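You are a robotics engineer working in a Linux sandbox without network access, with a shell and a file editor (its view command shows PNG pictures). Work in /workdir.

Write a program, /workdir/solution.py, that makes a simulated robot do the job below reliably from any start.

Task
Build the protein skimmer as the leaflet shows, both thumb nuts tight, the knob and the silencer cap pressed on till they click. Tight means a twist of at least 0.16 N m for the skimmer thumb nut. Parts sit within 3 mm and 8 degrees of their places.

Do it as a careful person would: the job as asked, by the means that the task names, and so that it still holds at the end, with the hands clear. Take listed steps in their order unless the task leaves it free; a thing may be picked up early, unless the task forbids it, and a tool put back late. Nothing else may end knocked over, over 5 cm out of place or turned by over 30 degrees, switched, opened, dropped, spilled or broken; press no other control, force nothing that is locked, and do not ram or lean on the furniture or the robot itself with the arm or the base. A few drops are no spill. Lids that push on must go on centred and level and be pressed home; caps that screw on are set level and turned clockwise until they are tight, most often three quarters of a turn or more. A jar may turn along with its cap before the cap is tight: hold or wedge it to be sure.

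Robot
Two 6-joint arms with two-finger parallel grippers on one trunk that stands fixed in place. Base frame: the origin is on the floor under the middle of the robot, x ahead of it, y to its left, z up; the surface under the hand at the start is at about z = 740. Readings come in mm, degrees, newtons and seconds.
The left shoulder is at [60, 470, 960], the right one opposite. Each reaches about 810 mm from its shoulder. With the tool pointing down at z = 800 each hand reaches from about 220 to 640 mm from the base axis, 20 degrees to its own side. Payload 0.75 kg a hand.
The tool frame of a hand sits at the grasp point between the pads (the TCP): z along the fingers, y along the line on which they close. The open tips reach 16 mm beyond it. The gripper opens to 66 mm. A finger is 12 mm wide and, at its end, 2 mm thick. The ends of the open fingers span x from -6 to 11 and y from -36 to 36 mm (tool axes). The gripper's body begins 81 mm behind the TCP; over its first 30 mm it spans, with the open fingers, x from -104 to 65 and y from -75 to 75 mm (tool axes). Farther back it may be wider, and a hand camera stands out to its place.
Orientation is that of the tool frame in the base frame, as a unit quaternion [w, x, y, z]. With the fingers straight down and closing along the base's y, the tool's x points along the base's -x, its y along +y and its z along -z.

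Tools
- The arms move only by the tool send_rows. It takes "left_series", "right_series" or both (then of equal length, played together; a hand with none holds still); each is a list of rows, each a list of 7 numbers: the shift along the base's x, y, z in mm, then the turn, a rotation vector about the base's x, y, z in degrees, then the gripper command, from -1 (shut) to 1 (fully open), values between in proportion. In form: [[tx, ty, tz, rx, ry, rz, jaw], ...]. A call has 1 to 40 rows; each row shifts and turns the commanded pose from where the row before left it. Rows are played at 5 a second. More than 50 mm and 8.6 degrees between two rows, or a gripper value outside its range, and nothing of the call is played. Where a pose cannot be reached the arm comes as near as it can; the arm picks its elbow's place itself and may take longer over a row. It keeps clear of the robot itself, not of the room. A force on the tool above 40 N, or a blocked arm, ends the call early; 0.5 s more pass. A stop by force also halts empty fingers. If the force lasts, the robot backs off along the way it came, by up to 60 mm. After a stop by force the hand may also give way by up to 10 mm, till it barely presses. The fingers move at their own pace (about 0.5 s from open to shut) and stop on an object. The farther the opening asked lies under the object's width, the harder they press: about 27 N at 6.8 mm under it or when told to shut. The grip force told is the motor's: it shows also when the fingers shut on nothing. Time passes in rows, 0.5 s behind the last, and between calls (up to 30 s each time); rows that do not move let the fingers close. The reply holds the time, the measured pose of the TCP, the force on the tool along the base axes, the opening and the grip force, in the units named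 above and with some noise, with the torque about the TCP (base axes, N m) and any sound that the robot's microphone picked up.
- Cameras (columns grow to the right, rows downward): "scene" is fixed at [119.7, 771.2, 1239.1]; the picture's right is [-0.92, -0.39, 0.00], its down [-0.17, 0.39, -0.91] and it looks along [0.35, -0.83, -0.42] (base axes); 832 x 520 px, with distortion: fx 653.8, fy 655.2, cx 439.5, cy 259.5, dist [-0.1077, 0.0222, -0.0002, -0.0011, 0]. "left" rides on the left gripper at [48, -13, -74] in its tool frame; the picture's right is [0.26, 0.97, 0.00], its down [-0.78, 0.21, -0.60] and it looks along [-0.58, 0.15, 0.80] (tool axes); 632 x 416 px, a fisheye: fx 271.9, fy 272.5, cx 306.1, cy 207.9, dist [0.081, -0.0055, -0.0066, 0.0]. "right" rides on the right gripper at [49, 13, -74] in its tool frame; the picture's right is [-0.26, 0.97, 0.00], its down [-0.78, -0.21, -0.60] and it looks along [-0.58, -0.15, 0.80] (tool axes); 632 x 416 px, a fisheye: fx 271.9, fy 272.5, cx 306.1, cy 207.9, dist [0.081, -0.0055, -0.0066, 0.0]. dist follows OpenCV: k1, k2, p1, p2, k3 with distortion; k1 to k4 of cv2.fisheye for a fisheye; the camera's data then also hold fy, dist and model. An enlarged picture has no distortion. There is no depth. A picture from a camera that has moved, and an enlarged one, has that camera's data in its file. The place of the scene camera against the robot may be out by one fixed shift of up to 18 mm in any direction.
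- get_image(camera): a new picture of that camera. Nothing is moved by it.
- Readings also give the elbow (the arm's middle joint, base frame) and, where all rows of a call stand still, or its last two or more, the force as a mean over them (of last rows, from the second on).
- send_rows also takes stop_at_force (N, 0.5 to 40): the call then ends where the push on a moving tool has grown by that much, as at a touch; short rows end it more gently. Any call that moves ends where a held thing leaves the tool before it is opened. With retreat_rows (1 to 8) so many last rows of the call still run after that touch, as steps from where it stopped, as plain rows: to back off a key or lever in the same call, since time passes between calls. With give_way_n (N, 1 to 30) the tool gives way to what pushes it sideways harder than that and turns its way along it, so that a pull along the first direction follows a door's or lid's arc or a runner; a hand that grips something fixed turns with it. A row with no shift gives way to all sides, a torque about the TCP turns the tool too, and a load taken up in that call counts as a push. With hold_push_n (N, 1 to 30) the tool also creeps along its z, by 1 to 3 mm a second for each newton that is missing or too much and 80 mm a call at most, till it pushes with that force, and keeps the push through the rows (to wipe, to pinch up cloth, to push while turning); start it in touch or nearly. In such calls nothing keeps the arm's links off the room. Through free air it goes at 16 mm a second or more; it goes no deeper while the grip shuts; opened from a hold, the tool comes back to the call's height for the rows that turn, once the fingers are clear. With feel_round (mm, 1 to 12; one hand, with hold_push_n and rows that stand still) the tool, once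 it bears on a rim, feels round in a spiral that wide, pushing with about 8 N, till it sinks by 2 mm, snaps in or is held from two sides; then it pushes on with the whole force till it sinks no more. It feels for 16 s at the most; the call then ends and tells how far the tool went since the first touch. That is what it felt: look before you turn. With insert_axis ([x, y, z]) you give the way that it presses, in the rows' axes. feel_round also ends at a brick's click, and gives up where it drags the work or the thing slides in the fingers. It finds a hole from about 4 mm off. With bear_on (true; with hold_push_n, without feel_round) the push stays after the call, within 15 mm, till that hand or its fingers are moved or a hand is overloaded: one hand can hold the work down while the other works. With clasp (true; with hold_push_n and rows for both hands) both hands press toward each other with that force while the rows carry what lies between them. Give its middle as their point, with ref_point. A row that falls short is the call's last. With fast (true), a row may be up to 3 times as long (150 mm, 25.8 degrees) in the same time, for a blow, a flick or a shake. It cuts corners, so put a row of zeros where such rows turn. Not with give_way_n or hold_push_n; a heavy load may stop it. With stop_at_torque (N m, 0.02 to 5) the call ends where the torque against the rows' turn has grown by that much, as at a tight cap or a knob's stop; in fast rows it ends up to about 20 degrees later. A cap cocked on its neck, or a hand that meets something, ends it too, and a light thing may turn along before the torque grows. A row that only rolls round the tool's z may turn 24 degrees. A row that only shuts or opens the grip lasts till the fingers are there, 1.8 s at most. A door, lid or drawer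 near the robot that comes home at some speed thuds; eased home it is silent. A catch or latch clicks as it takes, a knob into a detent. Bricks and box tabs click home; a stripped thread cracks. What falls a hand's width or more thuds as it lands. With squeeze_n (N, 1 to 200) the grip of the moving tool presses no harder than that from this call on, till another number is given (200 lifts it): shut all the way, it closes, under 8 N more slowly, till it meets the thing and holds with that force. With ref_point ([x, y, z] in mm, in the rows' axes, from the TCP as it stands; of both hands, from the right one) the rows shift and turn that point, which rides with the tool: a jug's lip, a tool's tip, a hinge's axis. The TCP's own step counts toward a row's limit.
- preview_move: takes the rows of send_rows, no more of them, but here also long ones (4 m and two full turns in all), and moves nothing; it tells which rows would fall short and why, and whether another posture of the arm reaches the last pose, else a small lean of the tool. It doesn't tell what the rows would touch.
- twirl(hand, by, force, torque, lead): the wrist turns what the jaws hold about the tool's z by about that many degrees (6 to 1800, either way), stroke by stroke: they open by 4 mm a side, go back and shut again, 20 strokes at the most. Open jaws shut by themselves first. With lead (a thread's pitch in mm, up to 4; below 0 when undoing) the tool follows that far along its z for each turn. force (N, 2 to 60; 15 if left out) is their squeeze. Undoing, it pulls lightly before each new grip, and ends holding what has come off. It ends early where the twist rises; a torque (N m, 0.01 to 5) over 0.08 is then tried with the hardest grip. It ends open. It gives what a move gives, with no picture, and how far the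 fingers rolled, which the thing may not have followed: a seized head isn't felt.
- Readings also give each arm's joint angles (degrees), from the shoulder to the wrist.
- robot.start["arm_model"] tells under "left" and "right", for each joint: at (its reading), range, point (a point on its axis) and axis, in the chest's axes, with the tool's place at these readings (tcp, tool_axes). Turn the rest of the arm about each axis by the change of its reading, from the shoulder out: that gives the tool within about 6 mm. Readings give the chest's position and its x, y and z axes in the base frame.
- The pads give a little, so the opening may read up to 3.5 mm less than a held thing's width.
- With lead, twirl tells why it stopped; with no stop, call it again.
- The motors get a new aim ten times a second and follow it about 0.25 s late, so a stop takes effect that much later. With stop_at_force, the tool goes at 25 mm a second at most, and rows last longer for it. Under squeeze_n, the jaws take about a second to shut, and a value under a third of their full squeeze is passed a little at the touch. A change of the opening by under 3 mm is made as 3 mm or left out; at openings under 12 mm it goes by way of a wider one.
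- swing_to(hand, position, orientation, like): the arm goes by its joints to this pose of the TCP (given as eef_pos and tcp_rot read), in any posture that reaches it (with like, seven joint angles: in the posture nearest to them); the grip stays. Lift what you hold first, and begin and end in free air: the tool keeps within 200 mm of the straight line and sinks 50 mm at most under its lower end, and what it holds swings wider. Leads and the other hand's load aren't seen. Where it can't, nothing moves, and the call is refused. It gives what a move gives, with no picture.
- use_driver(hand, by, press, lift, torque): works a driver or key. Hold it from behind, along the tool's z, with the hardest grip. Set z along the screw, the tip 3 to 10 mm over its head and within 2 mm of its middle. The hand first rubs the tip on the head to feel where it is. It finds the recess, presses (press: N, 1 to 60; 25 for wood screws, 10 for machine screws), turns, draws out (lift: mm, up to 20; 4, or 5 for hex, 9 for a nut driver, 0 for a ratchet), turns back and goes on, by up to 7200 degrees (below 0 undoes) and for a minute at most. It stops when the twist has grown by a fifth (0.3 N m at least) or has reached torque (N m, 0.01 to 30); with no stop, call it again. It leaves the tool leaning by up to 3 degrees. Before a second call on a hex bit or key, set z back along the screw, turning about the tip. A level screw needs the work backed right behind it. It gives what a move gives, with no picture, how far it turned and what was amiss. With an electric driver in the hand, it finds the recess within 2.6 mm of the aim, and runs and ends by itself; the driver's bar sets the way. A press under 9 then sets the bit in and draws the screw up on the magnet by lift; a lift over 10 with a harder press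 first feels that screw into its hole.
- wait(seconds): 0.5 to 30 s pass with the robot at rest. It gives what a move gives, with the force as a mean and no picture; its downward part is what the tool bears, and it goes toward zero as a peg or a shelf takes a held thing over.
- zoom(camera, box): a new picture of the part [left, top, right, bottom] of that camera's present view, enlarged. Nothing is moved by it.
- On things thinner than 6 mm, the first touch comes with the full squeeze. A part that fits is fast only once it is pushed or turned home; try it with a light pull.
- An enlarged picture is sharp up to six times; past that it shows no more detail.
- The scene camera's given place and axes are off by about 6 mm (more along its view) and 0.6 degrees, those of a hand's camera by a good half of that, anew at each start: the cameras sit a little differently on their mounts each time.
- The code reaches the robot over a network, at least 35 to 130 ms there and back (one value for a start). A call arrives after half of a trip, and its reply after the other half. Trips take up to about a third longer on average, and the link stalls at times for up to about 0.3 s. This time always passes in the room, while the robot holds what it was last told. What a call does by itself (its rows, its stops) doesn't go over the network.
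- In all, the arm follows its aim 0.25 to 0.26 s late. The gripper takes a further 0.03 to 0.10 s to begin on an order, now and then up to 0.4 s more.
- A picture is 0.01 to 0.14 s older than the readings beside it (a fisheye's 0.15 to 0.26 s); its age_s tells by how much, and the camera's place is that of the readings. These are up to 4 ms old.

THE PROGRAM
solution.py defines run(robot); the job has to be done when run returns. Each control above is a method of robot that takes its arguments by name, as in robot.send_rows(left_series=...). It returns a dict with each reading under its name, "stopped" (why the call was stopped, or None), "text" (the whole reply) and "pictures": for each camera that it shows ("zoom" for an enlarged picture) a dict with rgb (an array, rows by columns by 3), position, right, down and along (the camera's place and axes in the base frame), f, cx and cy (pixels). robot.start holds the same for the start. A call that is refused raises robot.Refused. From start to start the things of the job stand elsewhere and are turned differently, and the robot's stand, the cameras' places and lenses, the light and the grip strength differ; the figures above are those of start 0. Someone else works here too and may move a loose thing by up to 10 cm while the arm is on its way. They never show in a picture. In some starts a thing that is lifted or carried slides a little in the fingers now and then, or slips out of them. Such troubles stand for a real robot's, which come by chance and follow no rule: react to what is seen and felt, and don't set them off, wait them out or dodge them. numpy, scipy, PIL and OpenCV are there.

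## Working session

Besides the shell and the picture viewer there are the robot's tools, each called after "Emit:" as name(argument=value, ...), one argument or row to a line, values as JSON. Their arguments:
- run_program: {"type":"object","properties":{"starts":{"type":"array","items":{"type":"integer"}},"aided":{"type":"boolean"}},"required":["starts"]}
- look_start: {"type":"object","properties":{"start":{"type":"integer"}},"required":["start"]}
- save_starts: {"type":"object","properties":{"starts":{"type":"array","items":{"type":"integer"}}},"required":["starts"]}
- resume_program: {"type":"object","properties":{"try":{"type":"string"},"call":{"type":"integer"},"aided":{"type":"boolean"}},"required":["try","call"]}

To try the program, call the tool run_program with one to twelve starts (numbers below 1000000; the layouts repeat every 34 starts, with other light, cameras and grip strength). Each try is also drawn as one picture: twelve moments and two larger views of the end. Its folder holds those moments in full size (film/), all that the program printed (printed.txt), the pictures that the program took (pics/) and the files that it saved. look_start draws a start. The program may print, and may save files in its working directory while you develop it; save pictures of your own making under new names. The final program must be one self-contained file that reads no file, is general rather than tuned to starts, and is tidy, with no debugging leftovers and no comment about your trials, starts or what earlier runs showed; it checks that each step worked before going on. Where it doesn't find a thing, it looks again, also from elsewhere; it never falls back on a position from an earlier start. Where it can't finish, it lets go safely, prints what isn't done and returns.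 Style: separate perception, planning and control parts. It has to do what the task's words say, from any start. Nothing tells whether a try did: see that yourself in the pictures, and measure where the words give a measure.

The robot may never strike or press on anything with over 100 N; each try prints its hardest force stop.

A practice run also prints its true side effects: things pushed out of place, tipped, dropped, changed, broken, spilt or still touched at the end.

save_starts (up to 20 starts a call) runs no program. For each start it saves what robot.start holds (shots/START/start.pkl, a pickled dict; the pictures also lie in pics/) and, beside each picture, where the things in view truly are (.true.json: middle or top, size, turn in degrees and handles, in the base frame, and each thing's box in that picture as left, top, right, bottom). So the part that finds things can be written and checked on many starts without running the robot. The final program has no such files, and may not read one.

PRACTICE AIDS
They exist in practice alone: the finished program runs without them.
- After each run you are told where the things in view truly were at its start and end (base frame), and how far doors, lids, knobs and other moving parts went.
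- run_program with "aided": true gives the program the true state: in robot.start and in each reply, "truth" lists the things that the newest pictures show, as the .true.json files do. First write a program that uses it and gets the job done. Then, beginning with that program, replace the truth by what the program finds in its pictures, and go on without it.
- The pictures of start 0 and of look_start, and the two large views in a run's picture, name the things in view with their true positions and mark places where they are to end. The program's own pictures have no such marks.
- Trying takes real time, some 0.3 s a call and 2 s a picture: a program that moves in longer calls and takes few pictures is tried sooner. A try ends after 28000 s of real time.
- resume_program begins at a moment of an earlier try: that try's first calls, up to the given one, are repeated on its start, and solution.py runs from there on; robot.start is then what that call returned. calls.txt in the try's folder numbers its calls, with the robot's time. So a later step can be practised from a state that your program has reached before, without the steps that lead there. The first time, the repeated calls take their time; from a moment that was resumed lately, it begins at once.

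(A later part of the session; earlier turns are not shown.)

```bash
cd /workdir; ls; wc -l src/* exp/* tools/*
```

```text
exp
pics
runs
shots
solution.py
src
start0
tools
      163 src/a_geom.py
      142 src/b_shape.py
       73 src/c_parts.py
      270 src/d_edges.py
      134 src/e_world.py
      137 src/f_eyes.py
      154 src/g_arm.py
       76 exp/common.py
       17 exp/e1.py
       23 exp/e2.py
       32 exp/e3.py
       20 exp/e4.py
       21 exp/e5.py
       20 exp/e6.py
       33 exp/e7.py
       28 exp/e8.py
       30 tools/bundle.py
        8 tools/calib.pkl
        4 tools/f.sh
    76294 tools/fingers.pkl
       39 tools/fitparts.py
       27 tools/layouts.py
       12 tools/lib.py
        1 tools/mk.sh
       13 tools/mont.py
       20 tools/plot.py
       31 tools/prof.py
       27 tools/replay.py
    15925 tools/views.pkl
    93774 total
```

```bash
cd /workdir; cat src/a_geom.py src/b_shape.py src/c_parts.py
```

```text
import functools
import itertools
import math

import cv2
import numpy as np
from scipy.spatial import ConvexHull

# ======================================================================
# Geometry and kinematics
# ======================================================================

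EX, EY, EZ = np.eye(3)
DEG = math.pi / 180


def unit(v):
    v = np.asarray(v, float)
    return v / np.maximum(np.linalg.norm(v, axis=-1, keepdims=True), 1e-12)


def norm(v):
    return float(np.linalg.norm(v))


def rot(vector):
    """Rotation matrix of a rotation vector in radians."""
    return cv2.Rodrigues(np.asarray(vector, float).reshape(3, 1))[0]


def rotvec(matrix):
    skew = np.array([matrix[2, 1] - matrix[1, 2], matrix[0, 2] - matrix[2, 0], matrix[1, 0] - matrix[0, 1]]) / 2
    sine, cosine = norm(skew), (np.trace(matrix) - 1) / 2
    if cosine < -0.9:
        return cv2.Rodrigues(np.ascontiguousarray(matrix))[0].ravel()
    return skew if sine < 1e-9 else skew * (math.atan2(sine, cosine) / sine)


def rot_y(a):
    c, s = math.cos(a), math.sin(a)
    return np.array([[c, 0, s], [0, 1, 0], [-s, 0, c]])


def rot_z(a):
    c, s = math.cos(a), math.sin(a)
    return np.array([[c, -s, 0], [s, c, 0], [0, 0, 1]])


def pose(position=(0, 0, 0), rotation=None):
    T = np.eye(4)
    T[:3, 3] = position
    if rotation is not None:
        T[:3, :3] = rotation
    return T


def inv(T):
    return pose(-T[:3, :3].T @ T[:3, 3], T[:3, :3].T)


def apply(T, points):
    return np.asarray(points, float) @ T[:3, :3].T + T[:3, 3]


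def shifted(T, by):
    return pose(T[:3, 3] + by, T[:3, :3])


def nudged(T, twist):
    """The pose shifted by twist[:3] and turned about its own origin by twist[3:], in the outer axes."""
    return pose(T[:3, 3] + twist[:3], rot(twist[3:]) @ T[:3, :3])


def twist_between(A, B):
    return np.concatenate([B[:3, 3] - A[:3, 3], rotvec(B[:3, :3] @ A[:3, :3].T)])


def turn_onto(a, b):
    """The least rotation that takes direction a to direction b."""
    axis = np.cross(a, b)
    return rot(unit(axis) * math.atan2(norm(axis), np.dot(a, b)))


def angle_between(a, b):
    return math.atan2(norm(np.cross(a, b)), np.dot(a, b))


def wrap(angle):
    return (angle + math.pi) % (2 * math.pi) - math.pi


def yaw_of(T):
    return math.atan2(T[1, 0], T[0, 0])


def from_quaternion(q):
    q = unit(q)
    return rot(unit(q[1:]) * 2 * math.atan2(norm(q[1:]), q[0]))


def to_quaternion(R):
    v = rotvec(R)
    return [math.cos(norm(v) / 2), *(unit(v) * math.sin(norm(v) / 2))]


def tool_axes(azimuth, lean=0.0, roll=0.0):
    """The fingers point down, leaning toward the azimuth; with no roll the hand's camera is underneath."""
    return rot_z(azimuth) @ rot_y(math.pi - lean) @ rot_z(roll)


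# An arm's joints are waist, shoulder, elbow, forearm roll, wrist pitch and wrist roll; its origin is the shoulder.
UPPER_ARM, FOREARM, HAND = np.array([59.55, 0.0, 300.0]), 300.0, 199.75
JOINT_LOW, JOINT_HIGH = np.radians([-168, -99, 26, -135, 14, -164]), np.radians([168, 66, 170, 135, 118, 164])


def chain(q):
    """Points on the joints' axes, the axes, and the tool's pose."""
    R1 = rot_z(q[0])
    elbow = R1 @ rot_y(q[1]) @ UPPER_ARM
    R3 = R1 @ rot_y(q[1] + q[2])
    wrist = elbow + R3[:, 2] * FOREARM
    R4 = R3 @ rot_z(q[3])
    R6 = R4 @ rot_y(q[4]) @ rot_z(q[5])
    points = np.array([np.zeros(3), np.zeros(3), elbow, wrist, wrist, wrist])
    axes = np.array([EZ, R1[:, 1], R1[:, 1], R3[:, 2], R4[:, 1], R6[:, 2]])
    return points, axes, pose(wrist + R6[:, 2] * HAND, R6)


def forward(q):
    return chain(q)[2]


def jacobian(q):
    points, axes, T = chain(q)
    return np.vstack([np.cross(axes, T[:3, 3] - points).T, axes.T])


def inverse(T, limits=True):
    """Joint angles with the elbow up and the wrist bent downward, or None."""
    w = T[:3, 3] - T[:3, 2] * HAND
    out, span, upper = math.hypot(w[0], w[1]), norm(w), norm(UPPER_ARM)
    cosine = (span ** 2 - upper ** 2 - FOREARM ** 2) / (2 * upper * FOREARM)
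    if abs(cosine) >= 1:
        return None
    bend, crank = math.acos(cosine), math.atan2(UPPER_ARM[0], UPPER_ARM[2])
    q0 = math.atan2(w[1], w[0])
    q1 = math.atan2(out, w[2]) - math.atan2(FOREARM * math.sin(bend), upper + FOREARM * cosine) - crank
    q2 = bend + crank
    W = (rot_z(q0) @ rot_y(q1 + q2)).T @ T[:3, :3]
    q = np.array([q0, q1, q2, math.atan2(W[1, 2], W[0, 2]), math.acos(min(1.0, max(-1.0, W[2, 2]))),
                  math.atan2(W[2, 1], -W[2, 0])])
    if limits and (np.any(q < JOINT_LOW) or np.any(q > JOINT_HIGH)):
        return None
    return q


def weight_torques(q):
    """The torques of the arm's own weight at its joints, in N m."""
    points, axes, T = chain(q)
    hand = 0.8 * 100 * T[:3, 2]
    forearm = hand + 1.17 * (points[3] - points[2])
    arm = forearm + 2.09 * points[2]
    return 0.00981 * (np.cross([arm, arm, forearm, hand, hand, hand], -EZ) * axes).sum(1)


# ======================================================================
# Shapes: solids that can be ray-cast and outlined
# ======================================================================

ANY, TABLE, WHITE, RED, BLUE, YELLOW, BLACK, WOOD, GLASS, STEEL, FINGER = range(11)


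class Lathe:
    """A solid of revolution about a vertical axis; the (r, z) profile runs with the solid on its left."""

    def __init__(self, material, profile, at=(0, 0), outlined=True):
        self.material, self.outlined = material, outlined
        self.at = np.array([at[0], at[1], 0.0])
        self.a = np.array(profile, float)
        self.b = np.roll(self.a, -1, axis=0)
        step = unit(self.b - self.a)
        self.normals = np.c_[step[:, 1], -step[:, 0]]
        self.real = self.a[:, 0] + self.b[:, 0] > 0
        self.radius = self.a[:, 0].max()
        self.low = self.at + [-self.radius, -self.radius, self.a[:, 1].min()]
        self.high = self.at + [self.radius, self.radius, self.a[:, 1].max()]

    def cast(self, eye, rays):
        """Distance to the first hit along each ray, and the face that is hit."""
        eye = eye - self.at
        faces = np.flatnonzero(self.real)
        a, span, (nr, nz) = self.a[faces], (self.b - self.a)[faces], self.normals[faces].T
        flat = (rays[:, :2] ** 2).sum(1)[:, None]
        mixed, rise = (rays[:, :2] @ eye[:2])[:, None], rays[:, 2:]
        offset = nr * a[:, 0] + nz * (a[:, 1] - eye[2])
        A = nr ** 2 * flat - (nz * rise) ** 2 + 1e-15
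        B = nr ** 2 * mixed + offset * nz * rise
        C = nr ** 2 * (eye[:2] @ eye[:2]) - offset ** 2
        disc = np.where(nr == 0, 0, B * B - A * C)
        root = np.sqrt(np.maximum(disc, 0))
        best = np.full(A.shape, np.inf)
        for t in ((-B - root) / A, (-B + root) / A):
            dr = np.sqrt(np.maximum(flat * t * t + 2 * mixed * t + eye[:2] @ eye[:2], 0)) - a[:, 0]
            dz = eye[2] + t * rise - a[:, 1]
            along = (dr * span[:, 0] + dz * span[:, 1]) / (span ** 2).sum(1)
            hit = (disc >= 0) & (t > 0) & (along >= 0) & (along <= 1) & (np.abs(dr * nr + dz * nz) < 1e-2)
            best = np.where(hit & (t < best), t, best)
        return best.min(1), faces[best.argmin(1)]

    def outline(self, eye, spacing):
        """Points on corners and silhouettes, their tangents and the faces on their two sides."""
        eye = eye - self.at
        pieces = []
        for i, (a, b, n) in enumerate(zip(self.a, self.b, self.normals)):
            if a[0] > 0:
                count = int(np.clip(2 * math.pi * a[0] / spacing, 8, 240))
                turn = np.arange(count) * (2 * math.pi / count)
                c, s, level = np.cos(turn), np.sin(turn), np.zeros(count)
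                pieces.append((np.c_[a[0] * c, a[0] * s, level + a[1]], np.c_[-s, c, level], (i - 1) % len(self.a), i))
            if self.real[i] and abs(n[0]) > 0.05:
                cosine = (a[0] - n[1] * (eye[2] - a[1]) / n[0]) / max(norm(eye[:2]), 1e-6)
                for side in ((1, -1) if abs(cosine) < 0.98 else ()):
                    turn = math.atan2(eye[1], eye[0]) + side * math.acos(cosine)
                    ends = [np.array([r * math.cos(turn), r * math.sin(turn), z]) for r, z in (a, b)]
                    pieces.append((*dotted(*ends, spacing), i, i))
        return [(points + self.at, *rest) for points, *rest in pieces]

    def distance(self, points):
        """Distance of points from the solid, below zero inside it."""
        p = np.c_[np.hypot(*(points[:, :2] - self.at[:2]).T), points[:, 2]][:, None]
        a, b = self.a[self.real], self.b[self.real]
        along = np.clip(((p - a) * (b - a)).sum(2) / ((b - a) ** 2).sum(1), 0, 1)
        gap = np.linalg.norm(p - a - along[..., None] * (b - a), axis=2).min(1)
        crossing = (a[:, 1] > p[..., 1]) != (b[:, 1] > p[..., 1])
        at_r = a[:, 0] + (p[..., 1] - a[:, 1]) * (b[:, 0] - a[:, 0]) / (b[:, 1] - a[:, 1] + 1e-12)
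        return np.where((crossing & (at_r > p[..., 0])).sum(1) % 2 == 1, -gap, gap)


class Block:
    """The convex hull of some corners."""

    def __init__(self, material, corners, outlined=True):
        self.material, self.outlined = material, outlined
        self.corners = corners = np.array(corners, float)
        self.low, self.high = corners.min(0), corners.max(0)
        planes = {}
        for plane in ConvexHull(corners).equations:
            planes.setdefault(tuple(np.flatnonzero(np.abs(corners @ plane[:3] + plane[3]) < 0.03)), plane)
        members = sorted(planes)
        self.planes = np.array([planes[m] for m in members])
        self.edges = [(*corners[sorted(set(a) & set(b))], i, j) for (i, a), (j, b)
                      in itertools.combinations(enumerate(members), 2) if len(set(a) & set(b)) == 2]

    def cast(self, eye, rays):
        rate = rays @ self.planes[:, :3].T + 1e-15
        t = -(self.planes[:, :3] @ eye + self.planes[:, 3]) / rate
        entering = np.where(rate < 0, t, -np.inf)
        enter, leave = entering.max(1), np.where(rate > 0, t, np.inf).min(1)
        return np.where((enter < leave) & (enter > 0), enter, np.inf), entering.argmax(1)

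    def outline(self, eye, spacing):
        return [(*dotted(a, b, spacing), i, j) for a, b, i, j in self.edges]

    def distance(self, points):
        return (points @ self.planes[:, :3].T + self.planes[:, 3]).max(1)


def dotted(a, b, spacing):
    count = int(min(round(norm(b - a) / spacing), 200))
    return a + (np.arange(count)[:, None] + 0.5) / max(count, 1) * (b - a), np.tile(unit(b - a), (count, 1))


def box(material, xs, ys, zs, outlined=True):
    return Block(material, list(itertools.product(xs, ys, zs)), outlined)


def rod(material, radius, bottom, top, at=(0, 0), outlined=True):
    return Lathe(material, [(0, bottom), (radius, bottom), (radius, top), (0, top)], at, outlined)


def bounds(solids):
    """The eight corners of the box round some solids."""
    low, high = np.min([s.low for s in solids], 0), np.max([s.high for s in solids], 0)
    return np.array(list(itertools.product(*zip(low, high))))


def cast_rays(placed, rays):
    """First opaque hits of rays from the origin among (solids, pose) pairs: distance, material, solid and face."""
    depth = np.full(len(rays), np.inf)
    material, owner, face = (np.full(len(rays), v) for v in (ANY, -1, -1))
    for number, (solids, T) in enumerate(placed):
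        eye, local = inv(T)[:3, 3], rays @ T[:3, :3]
        per_unit = 1 / (local + 1e-15)
        for k, solid in enumerate(solids):
            if solid.material == GLASS:
                continue
            t0, t1 = (solid.low - eye) * per_unit, (solid.high - eye) * per_unit
            enter, leave = np.minimum(t0, t1).max(1), np.maximum(t0, t1).min(1)
            near = np.flatnonzero((enter <= leave) & (leave > 0) & (enter < depth))
            if len(near):
                t, f = solid.cast(eye, local[near])
                first = t < depth[near]
                near = near[first]
                depth[near], material[near], owner[near], face[near] = t[first], solid.material, number * 100 + k, f[first]
    return depth, material, owner, face


# ======================================================================
# The robot's hand and the parts of the kit, in mm; a part's origin is the middle of its underside
# ======================================================================

TABLE_Z = 740.0
TABLE_TOP = [box(TABLE, (215, 700), (-650, 650), (TABLE_Z - 30, TABLE_Z))]

PADS = np.array([3.55, 0.0, 13.6])
HAND_BODY = [box(FINGER, *span, outlined=False) for span in (
    ((-21, 22), (-75, 75), (-104, -76)), ((-35, 35), (-45, 45), (-104, -91)), ((-35, 35), (-35, 35), (-215, -104)),
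    ((-113, -35), (-24, 24), (-140, -98)))]
ARM_LINK = [rod(FINGER, 36, -25, 325, outlined=False)]


@functools.lru_cache
def hand_camera(sign):
    return [box(FINGER, (22, 48), (-sign * 5, -sign * 22), (-94, -85), False),
            box(FINGER, (43, 68), (-sign * 1, -sign * 28), (-99, -70), False)]


@functools.lru_cache(maxsize=64)
def fingers(width):
    """The two fingers at an opening, in the tool's axes."""
    blade = (((-1.45, 8.55), (0.05, 1.7), 15.6), ((-19.3, 18.15), (4.95, 24.1), -34))
    bulge = (((-19, 18), (5, 24), -33), ((-23, 28), (5.5, 28), -43), ((-27, 31), (5.5, 29), -52),
             ((-27, 28), (5.5, 29), -60))
    root = (((-20, 22), (4, 29), -60), ((-20, 22), (4, 29), -76))
    return [Block(FINGER, [(x, side * (width / 2 + y), z) for xs, ys, z in piece for x in xs for y in ys], piece is blade)
            for side in (1, -1) for piece in (blade, bulge, root)]


def tube(material, inner, outer, bottom, top):
    return Lathe(material, [(inner, bottom), (outer, bottom), (outer, top), (inner, top)])


SHAPES = {
    "base": [
        Block(WHITE, [(sx * (89.8 - d), sy * (59.8 - d), z) for sx in (1, -1) for sy in (1, -1)
                      for d, z in ((1.9, 0), (0, 1.9), (0, 10.4), (1.6, 12))]),
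        *[rod(WHITE, 6, 12, 127, (x, -10)) for x in (-66, 66)],
        *[Lathe(STEEL, [(0, 127), (3, 127), (3, 143), (1.9, 144), (0, 144)], (x, -10)) for x in (-66, 66)],
        Lathe(WHITE, [(20.7, 12), (25.15, 12), (25.15, 21.35), (20.7, 21.35)], (0, -10)),
        Lathe(BLUE, [(5.45, 12), (10.25, 12), (10.25, 26), (8.25, 26), (5.45, 23)], (-46, 36)),
        Lathe(RED, [(8.55, 12), (13.3, 12), (13.3, 26), (11.4, 26), (8.55, 23)], (46, 36))],
    "seal board": [box(WOOD, (-97, 72), (-35.5, 35.5), (0, 8)), box(WOOD, (-76.5, -4.5), (-8, 8), (8, 17)),
                   box(WOOD, (15, 66.5), (-6, 6), (8, 17))],
    "pipe stand": [box(WOOD, (-51, 117.5), (-34.5, 34.5), (0, 8)), box(WOOD, (-46, 47), (-22, 22), (8, 40))],
    "pump": [Lathe(BLACK, [(0, 0), (19, 0), (20, 1), (20, 37), (16.4, 40), (5.95, 40), (5.95, 54.5), (4.5, 56), (0, 56)])],
    "large seal": [tube(BLACK, 26, 29.15, 0.4, 4.4)],
    "bubble plate": [Lathe(RED, [(6.5, 0), (23.55, 0), (23.55, 10.5), (22.55, 11.5), (6.5, 11.5)])],
    "body tube": [tube(GLASS, 25.85, 29, 0, 110)],
    "cone plate": [
        box(RED, (-80, 80), (-36, 62), (0, 8)),
        Lathe(WHITE, [(11, 8), (29, 8), (18, 30.5), (18, 50), (15.55, 50), (14.4, 48.8), (14.4, 36), (11, 36)]),
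        *[rod(RED, radius, 7, 8.02, at) for radius, at in ((3.75, (66, 0)), (3.75, (-66, 0)), (5.85, (-46, 46)),
                                                           (8.85, (46, 46)))]],
    "thumb nut": [Lathe(WHITE, [(3.4, 0), (8, 0), (8, 6), (12.55, 6), (12.55, 16), (11.5, 17), (3.4, 17)])],
    "air pipe": [Lathe(BLUE, [(2.75, 0), (4, 0), (5, 1), (5, 144), (4, 145), (2.75, 145)])],
    "outlet pipe": [Lathe(WHITE, [(5.5, 0), (7, 0), (8, 1), (8, 149), (7, 150), (5.5, 150)])],
    "silencer": [Lathe(BLUE, [(5.4, 0), (8.9, 0), (8.9, 9.7), (15, 14.2), (15, 16), (18.5, 19.3), (18.5, 27), (15, 27),
                              (15, 35.6), (11.9, 35.6), (11.9, 18), (0, 18), (0, 12), (5.4, 12)])],
    "knob": [Lathe(BLACK, [(8.3, 0), (14.25, 0), (14.25, 11.3), (13.85, 11.8), (13.85, 15.6), (11.8, 17.7), (0, 17.7),
                           (0, 12), (8.3, 12)])],
    "foam": [Lathe(YELLOW, [(0, 0), (9.8, 0), (11.2, 1.4), (11.2, 30.5), (9.7, 32), (0, 32)])],
    "silencer cap": [Lathe(WHITE, [(15.4, 0), (18.35, 0), (18.35, 26.4), (16.35, 28.4), (0, 28.4), (0, 24), (15.4, 24)])],
    "neck tube": [tube(GLASS, 11.15, 14, 0, 63.6)],
    "small seal": [tube(BLACK, 14.6, 19, 0.5, 4.3)],
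    "collection cup": [tube(RED, 14.65, 29.05, 0, 3), tube(GLASS, 26, 29.05, 3, 59.7), tube(GLASS, 14.65, 17.3, 3, 21.7)],
    "cup lid": [Lathe(RED, [(0, 0), (23.2, 0), (25.2, 2), (25.2, 6), (30, 6), (30, 9), (29, 10), (0, 10)]),
                Lathe(WHITE, [(0, 10), (9, 10), (9, 24), (7, 26), (0, 26)])],
}
```

```bash
cd /workdir; cat src/d_edges.py src/e_world.py
```

```text
# ======================================================================
# Perception: pictures, colours and the fit of an outline to a picture
# ======================================================================

def ramp(value, zero, one):
    return np.clip((value - zero) / (one - zero), 0, 1)


class Picture:
    """An undistorted picture with its colours balanced on the table top, at any coarseness."""

    TABLE_COLOUR = np.array([0.88, 1.0, 0.82], np.float32)
    CONTRAST = np.array([[0.33, 0.34, 0.33], [-1.4, 2.8, -1.4], [1.2, 0.0, -1.2]], np.float32)

    def __init__(self, data, usual_table=None):
        self.rgb = data["rgb"]
        self.f, self.centre = data["f"], np.array([data["cx"], data["cy"]])
        self.size = np.array(self.rgb.shape[1::-1])
        self.table = self.table_colour(usual_table)
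        self.balanced = (self.rgb * (self.TABLE_COLOUR / self.table)).astype(np.float32)
        self.levels = {}

    def table_colour(self, usual):
        small = cv2.resize(self.rgb, None, fx=0.125, fy=0.125, interpolation=cv2.INTER_AREA).reshape(-1, 3) + 1.0
        r, g, b = np.log(small).T
        green = (np.abs(g - (r + b) / 2 - 0.18) < 0.09) & (np.abs(r - b - 0.05) < 0.3) & (small[:, 1] > 50)
        self.table_share = green.mean()
        if self.table_share > 0.12 or (usual is None and green.any()):
            return np.percentile(small[green], 60, axis=0)
        return self.TABLE_COLOUR * 150 if usual is None else usual

    def level(self, scale):
        """The picture shrunk by a factor, and how much each pixel looks like each material."""
        if scale not in self.levels:
            image = self.balanced
            if scale > 1:
                image = cv2.resize(image, None, fx=1 / scale, fy=1 / scale, interpolation=cv2.INTER_AREA)
            image = cv2.GaussianBlur(image, (0, 0), 0.7)
            self.levels[scale] = image
        return self.levels[scale]

    def project(self, points):
        return points[..., :2] / np.maximum(points[..., 2:], 1e-3) * self.f + self.centre

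    def rays(self, pixels):
        return unit(np.c_[(pixels - self.centre) / self.f, np.ones(len(pixels))])

    def contains(self, pixels, margin=0):
        return np.all((pixels > margin) & (pixels < self.size - 1 - margin), axis=-1)


def likeness(colours):
    """How much balanced colours look like each material, from 0 to 1, along a new last axis."""
    r, g, b = np.moveaxis(np.log(colours + 0.03), -1, 0)
    green, warm, light = g - (r + b) / 2, r - b, colours.max(-1)
    grey = ramp(np.abs(warm), 0.42, 0.28) * ramp(r - g, 0.25, 0.15)
    like = np.zeros(colours.shape[:-1] + (FINGER + 1,), np.float32)
    like[..., TABLE] = ramp(green, 0.06, 0.11) * grey * ramp(light, 0.15, 0.3)
    like[..., WHITE] = ramp(green, 0.12, 0.07) * grey * ramp(light, 0.35, 0.5)
    like[..., RED] = ramp(r - g, 0.25, 0.45) * ramp(green, -0.04, -0.12)
    like[..., BLUE] = ramp(warm, -0.3, -0.55)
    like[..., YELLOW] = ramp(g - b, 0.55, 0.8) * ramp(green, 0.1, 0.2)
    like[..., BLACK] = like[..., FINGER] = ramp(light, 0.6, 0.38) * ramp(np.abs(warm), 0.7, 0.45)
    like[..., WOOD] = ramp(warm, 0.25, 0.38) * ramp(np.abs(green - 0.04), 0.14, 0.08) * ramp(light, 0.25, 0.4)
    return like


KNOWN_COLOUR = np.isin(np.arange(FINGER + 1), (TABLE, WHITE, RED, BLUE, YELLOW, BLACK, WOOD, FINGER))


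class Outline:
    """The edge points that a shape shows in a picture, with the materials expected on their two sides."""

    def __init__(self, picture, solids, T, others, scale=1.0, most=450):
        eye = inv(T)[:3, 3]
        rows = []
        for k, solid in enumerate(solids):
            if solid.outlined:
                reach = max(norm(eye - np.clip(eye, solid.low, solid.high)), 40.0)
                for points, tangents, f0, f1 in solid.outline(eye, max(5, 2.5 * scale) * reach / picture.f):
                    rows.append(np.c_[points, tangents, np.tile([k, f0, f1, solid.material], (len(points), 1))])
        rows = np.vstack(rows)
        seen = apply(T, rows[:, :3])
        rows = rows[(seen[:, 2] > 5) & picture.contains(picture.project(seen), 3 * scale)]
        rows = rows[spread(len(rows), 4 * most)]
        seen = apply(T, rows[:, :3])
        pixels = picture.project(seen)
        along = unit(picture.project(seen + 0.01 * rows[:, 3:6] @ T[:3, :3].T) - pixels)
        normals = np.c_[-along[:, 1], along[:, 0]]
        offsets = np.array([-0.3, 0.3, -2.0 * scale, 2.0 * scale])
        rays = picture.rays((pixels + offsets[:, None, None] * normals).reshape(-1, 2))
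        depth, material, owner, face = (a.reshape(4, -1) for a in cast_rays([(solids, T), *others], rays))
        own = (owner[:2] == rows[:, 6]) & ((face[:2] == rows[:, 7]) | (face[:2] == rows[:, 8]))
        glass = rows[:, 9] == GLASS
        visible = np.where(glass, (depth[:2] > np.linalg.norm(seen, axis=1) - 1.5).all(0),
                           own.any(0) & ((owner[0] != owner[1]) | (face[0] != face[1])))
        clean = (material[0] == material[2]) & (material[1] == material[3])
        contour = (material[2] != material[3]) & KNOWN_COLOUR[material[2:]].any(0) & ~glass
        contour &= ~np.isin(material[2:], (BLACK, FINGER)).all(0)
        keep = np.flatnonzero(visible & clean)
        keep = keep[spread(len(keep), most)]
        self.points, self.normals = rows[keep, :3], normals[keep]
        self.sides, self.contour, self.glass = material[2:, keep], contour[keep], glass[keep]
        self.solid, self.faces = rows[keep, 6].astype(int), rows[keep, 7:9].astype(int)
        self.weights = np.where(self.contour, 1.0, np.where(self.glass, 0.7, 0.35))

    def __len__(self):
        return len(self.points)

    def jacobian(self, picture, T):
        """Pixels that each point moves along its normal for a twist of the shape, in the camera's axes."""
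        seen = apply(T, self.points)
        n = self.normals * picture.f / seen[:, 2:]
        pull = np.c_[n, -(n * seen[:, :2]).sum(1) / seen[:, 2]]
        return np.c_[pull, np.cross(seen - T[:3, 3], pull)]

    def strength(self, step):
        """From 0 to 1, how clear an edge a step in colour is; one row for each point."""
        soft = np.where(self.glass, 0.035, 0.07)[:, None]
        return step ** 2 / (step ** 2 + soft ** 2)

    def agreement(self, first_before, first_after, second_before, second_after):
        """From 0 to 1, how well the change of material across an edge is the expected one."""
        change = np.maximum(first_before - first_after, second_after - second_before)
        both = (first_before - first_after + second_after - second_before) / 2
        agree = np.where(KNOWN_COLOUR[self.sides].all(0)[:, None], (change + both) / 2, change)
        return np.where(self.contour[:, None], np.clip(0.15 + 1.1 * agree, 0, 1), 1)


def spread(count, most):
    """At most so many indices, evenly spread."""
    return np.arange(count) if count <= most else (np.arange(most) * (count / most)).astype(int)


def colour_step(before, after):
    return np.linalg.norm((after - before) @ Picture.CONTRAST.T, axis=-1)


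class Fit:
    """A shape's pose in a camera's axes as one picture shows it."""

    def __init__(self, picture, solids, guess, spread_of_guess, others):
        self.picture, self.solids, self.others = picture, solids, others
        self.guess, self.T = guess, guess
        self.covariance = spread_of_guess + np.diag([0.02] * 3 + [1e-6] * 3)
        self.prior = np.linalg.inv(self.covariance)
        self.quality, self.count = 0.0, 0
        self.information, self.pull = np.zeros((6, 6)), np.zeros(6)

    def outline(self, T, scale, most=450):
        """The outline at a pose; what is not fixed to the camera shifts along with the shape."""
        moved = T @ inv(self.guess)
        others = [(solids, P if fixed else moved @ P) for solids, P, fixed in self.others]
        return Outline(self.picture, self.solids, T, others, scale, most)

    def candidates(self, budget=6000, most=4):
        """The best poses on a grid over what is uncertain, and the coarseness at which they were sought."""
        outline = self.outline(self.guess, 1.0, 160)
        if len(outline) < 8:
            return [], 1.0
        root = np.linalg.cholesky(self.covariance)
        _, moves, ways = np.linalg.svd(outline.jacobian(self.picture, self.guess) @ root, full_matrices=False)
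        moves = np.maximum(moves / math.sqrt(len(outline)), 1e-6)
        for scale in SCALES:
            counts = np.floor(3.2 * moves / (1.3 * scale) + 0.3)
            if np.prod(2 * counts + 1) <= 2 * budget:
                break
        axes = [np.arange(-n, n + 1) * 1.3 * scale / m for n, m in zip(counts, moves)]
        grid = np.stack(np.meshgrid(*axes), -1).reshape(-1, 6)
        grid = grid[np.linalg.norm(grid, axis=1) < 3.6]
        twists = grid @ ways @ root.T
        scores = self.score(outline, twists, scale) - 0.004 * (grid ** 2).sum(1)
        best = []
        floor = 0.75 * scores.max()
        while len(best) < most and scores.max() > floor:
            k = scores.argmax()
            best.append(nudged(self.guess, twists[k]))
            scores[np.linalg.norm((grid - grid[k]) * moves, axis=1) < 2.8 * scale] = -np.inf
        return best, scale

    def score(self, outline, twists, scale):
        seen = apply(self.guess, outline.points)
        levers = np.cross(np.eye(3)[None], (seen - self.guess[:3, 3])[:, None])
        motion = np.concatenate([np.tile(np.eye(3), (len(seen), 1, 1)), levers], axis=1).astype(np.float32)
        pixels = self.picture.project(seen[:, None].astype(np.float32) + twists.astype(np.float32) @ motion)
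        return edge_score(self.picture, outline, pixels, outline.normals[:, None], scale)

    def edges(self, outline, T, scale, reach):
        """Along each normal: where the picture has edges, and how well each suits the point."""
        centre = (self.picture.project(apply(T, outline.points)) + 0.5) / scale - 0.5
        steps = np.arange(-reach - 3, reach + 4)
        line = centre[:, None] + steps[None, :, None] * outline.normals[:, None]
        sideways = outline.normals[:, None, ::-1] * [1, -1]
        image = self.picture.level(scale)
        colours = sum(cv2.remap(image, (line + k * sideways).astype(np.float32), None, cv2.INTER_LINEAR,
                                borderMode=cv2.BORDER_REPLICATE) for k in (-1.5, 0, 1.5)) / 3
        step = colour_step(colours[:, :-2], colours[:, 2:])
        left, middle, right = step[:, 1:-3], step[:, 2:-2], step[:, 3:-1]
        like, row = likeness(colours), np.arange(len(outline))
        first, second = like[row, :, outline.sides[0]], like[row, :, outline.sides[1]]
        suits = outline.strength(middle / (colours[:, 3:-3].mean(-1) + 0.15))
        suits = suits * outline.agreement(first[:, :-6], first[:, 6:], second[:, :-6], second[:, 6:])
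        suits = suits * ((middle >= left) & (middle > right)) * (middle / (middle.max(1, keepdims=True) + 1e-9)) ** 0.25
        where = steps[3:-3] + np.clip(0.5 * (right - left) / np.maximum(2 * middle - left - right, 1e-9), -0.5, 0.5)
        return where * scale, suits

    def refine(self, T, scale, outline):
        """Pulls the outline onto the edges near it; gives the pose and the share of the outline that found one."""
        where, suits = self.edges(outline, T, scale, 5)
        J = outline.jacobian(self.picture, T)
        per_mm = np.linalg.norm(J[:, :3], axis=1)
        variance = (0.35 * scale) ** 2 + (0.08 * per_mm) ** 2
        tolerance = np.maximum(0.9 * scale, 0.22 * per_mm)
        offset, twist, row = twist_between(self.guess, T), np.zeros(6), np.arange(len(outline))
        for width in (3.0, 2.2, 1.6, 1.2, 1.0, 1.0):
            miss = (where - (J @ twist)[:, None]) / (width * tolerance[:, None])
            belief = suits * np.exp(-0.5 * miss ** 2)
            pick = belief.argmax(1)
            found = belief[row, pick] * outline.weights
            weights = found / variance * min(1.0, 30 / max(found.sum(), 1e-6))
            information, pull = J.T @ (weights[:, None] * J), J.T @ (weights * where[row, pick])
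            twist = np.linalg.solve(information + self.prior, pull - self.prior @ offset)
        self.information, self.pull = information, pull + information @ offset
        self.matches = (outline, T, where[row, pick], found)
        return nudged(T, twist), found.sum() / outline.weights.sum()

    def run(self):
        starts, scale = self.candidates()
        scales = [s for s in SCALES if s <= scale][::-2]
        scales = [scale] * 2 + scales[1:] + [1.0] * (1 + (scales[-1] > 1))
        for k, scale in enumerate(scales):
            ranked = []
            for T in starts:
                outline = self.outline(T, scale, 450 if scale == 1 else 250)
                if len(outline) >= 8:
                    ranked.append(self.refine(self.refine(T, scale, outline)[0], scale, outline) + (len(outline),))
                elif scale > 1:
                    ranked.append((T, 0.0, 0))
            ranked.sort(key=lambda entry: -entry[1])
            if not ranked:
                self.quality, self.count = 0.0, 0
                return self
            self.T, self.quality, self.count = ranked[0]
            starts = [T for T, quality, _ in ranked[:max(1, min(3 - k, len(scales) - k - 1))] if quality >= 0.8 * self.quality]
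        return self


SCALES = (1.0, 1.4, 2.0, 2.8, 4.0, 5.6, 8.0, 11.0, 16.0, 22.0)


def edge_score(picture, outline, pixels, normals, scale):
    """How well an outline suits the picture at each of many placings; pixels is points by placings by 2."""
    image = picture.level(scale)
    height, width = image.shape[:2]
    colours = image.reshape(-1, 3)
    index = []
    for side in (-1.3, 1.3):
        at = (pixels + 0.5) / scale + side * normals
        index.append(np.clip(at[..., 1], 0, height - 1).astype(int) * width + np.clip(at[..., 0], 0, width - 1).astype(int))
    used, place = np.zeros(len(colours), bool), np.zeros(len(colours), int)
    used[index[0]] = used[index[1]] = True
    place[used] = np.arange(used.sum())
    colours, before, after = colours[used], place[index[0]], place[index[1]]
    like, light = likeness(colours), colours.mean(1)
    first, second = outline.sides[0][:, None], outline.sides[1][:, None]
    suits = outline.strength(colour_step(colours[before], colours[after]) / ((light[before] + light[after]) / 2 + 0.15))
    suits *= outline.agreement(like[before, first], like[after, first], like[before, second], like[after, second])
    return outline.weights @ suits / outline.weights.sum()


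# ======================================================================
# Perception: one estimate of the arms' errors, the cameras and all things
# ======================================================================

def spreads(level=0.0, height=0.0, tilt=0.0, turn=0.0):
    """Standard deviations of a twist, from millimetres and degrees."""
    return np.array([level, level, height, tilt * DEG, tilt * DEG, turn * DEG])


def both_parts(R):
    """A rotation as it acts on twists."""
    return np.kron(np.eye(2), R)


class Frame:
    """A pose in its parent's axes, or in the room's if it has none."""

    def __init__(self, estimate, parent, local, spread):
        self.parent, self.local = parent, local
        self.slot = estimate.add(self, spread)

    @property
    def T(self):
        return pose_of(self.parent) @ self.local

    def hangs_on(self, other):
        return self.parent is not None and (self.parent is other or self.parent.hangs_on(other))

    def motion(self):
        """The frame's twist in the room for each of its six errors."""
        return both_parts(pose_of(self.parent)[:3, :3])

    def correct(self, change):
        self.local = nudged(self.local, change)


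def pose_of(frame):
    return np.eye(4) if frame is None else frame.T


class Joints(Frame):
    """An arm's tool as its joints place it: each joint reads wrong by a fixed angle."""

    def __init__(self, estimate, shoulder):
        super().__init__(estimate, shoulder, np.eye(4), np.radians([0.8, 0.4, 0.4, 2.2, 2.0, 2.6]))
        self.read, self.offsets = np.zeros(6), np.zeros(6)

    @property
    def angles(self):
        return self.read + self.offsets

    def motion(self):
        return super().motion() @ jacobian(self.angles)

    def correct(self, change=0.0):
        self.offsets = self.offsets + change
        self.local = forward(self.angles)


class Estimate:
    """A Kalman filter over frames that hang on one another."""

    def __init__(self):
        self.frames, self.P = [], np.zeros((0, 0))

    def add(self, frame, spread):
        slot = slice(len(self.P), len(self.P) + 6)
        self.P = np.pad(self.P, (0, 6))
        self.P[slot, slot] = np.diag(spread ** 2)
        self.frames.append(frame)
        return slot

    def sensitivity(self, frame, point):
        H = np.zeros((6, len(self.P)))
        while frame is not None:
            motion = frame.motion()
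            motion[:3] += np.cross(motion[3:].T, point - frame.T[:3, 3]).T
            H[:, frame.slot], frame = motion, frame.parent
        return H

    def relative(self, frame, observer):
        """The frame's pose in the observer's axes, and how that depends on all errors."""
        T, back = frame.T, inv(pose_of(observer))
        H = self.sensitivity(frame, T[:3, 3]) - self.sensitivity(observer, T[:3, 3])
        return back @ T, both_parts(back[:3, :3]) @ H

    def expected(self, frame, observer):
        """The frame's pose in the observer's axes, and its covariance."""
        T, H = self.relative(frame, observer)
        return T, H @ self.P @ H.T

    def observe(self, frame, observer, seen, information, pull=0.0):
        """Takes in that the frame lies at a pose in the observer's axes, as surely as the information says."""
        done = np.zeros(len(self.P))
        for _ in range(3):
            T, H = self.relative(frame, observer)
            gain = self.P @ H.T @ np.linalg.inv(np.eye(6) + information @ H @ self.P @ H.T)
            change = gain @ (pull + information @ (twist_between(T, seen) + H @ done)) - done
            for each in self.frames:
                each.correct(change[each.slot])
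            done += change
            if np.abs(change.reshape(-1, 6) / spreads(1, 1, 0.3, 0.3)).max() < 1:
                break
        self.P = self.P - gain @ information @ H @ self.P
        self.P = (self.P + self.P.T) / 2

    def attach(self, frame, parent):
        """From now on the frame moves with another one."""
        frame.local, H = self.relative(frame, parent)
        frame.parent = parent
        self.P[frame.slot] = H @ self.P
        self.P[:, frame.slot] = self.P @ H.T

    def loosen(self, frame, spread, about=None):
        """The frame may have moved: the spread is in the axes and about the origin of a pose, or the frame's own."""
        about = frame.T if about is None else about
        motion = both_parts(about[:3, :3]) * spread
        motion[:3] += np.cross(motion[3:].T, frame.T[:3, 3] - about[:3, 3]).T
        motion = frame.motion().T @ motion
        self.P[frame.slot, frame.slot] += motion @ motion.T

    def fade(self, frame, kept, spread):
        """Forgets part of what is known of a frame that strays round its parent."""
        frame.local = nudged(np.eye(4), kept * twist_between(np.eye(4), frame.local))
        self.P[frame.slot] *= kept
        self.P[:, frame.slot] *= kept
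        self.P[frame.slot, frame.slot] += np.diag(spread ** 2) * (1 - kept ** 2)

    def put(self, frame, parent, local, spread):
        """Forgets where the frame was, and starts anew from a guess."""
        self.fade(frame, 0.0, spread)
        frame.parent, frame.local = parent, local
```

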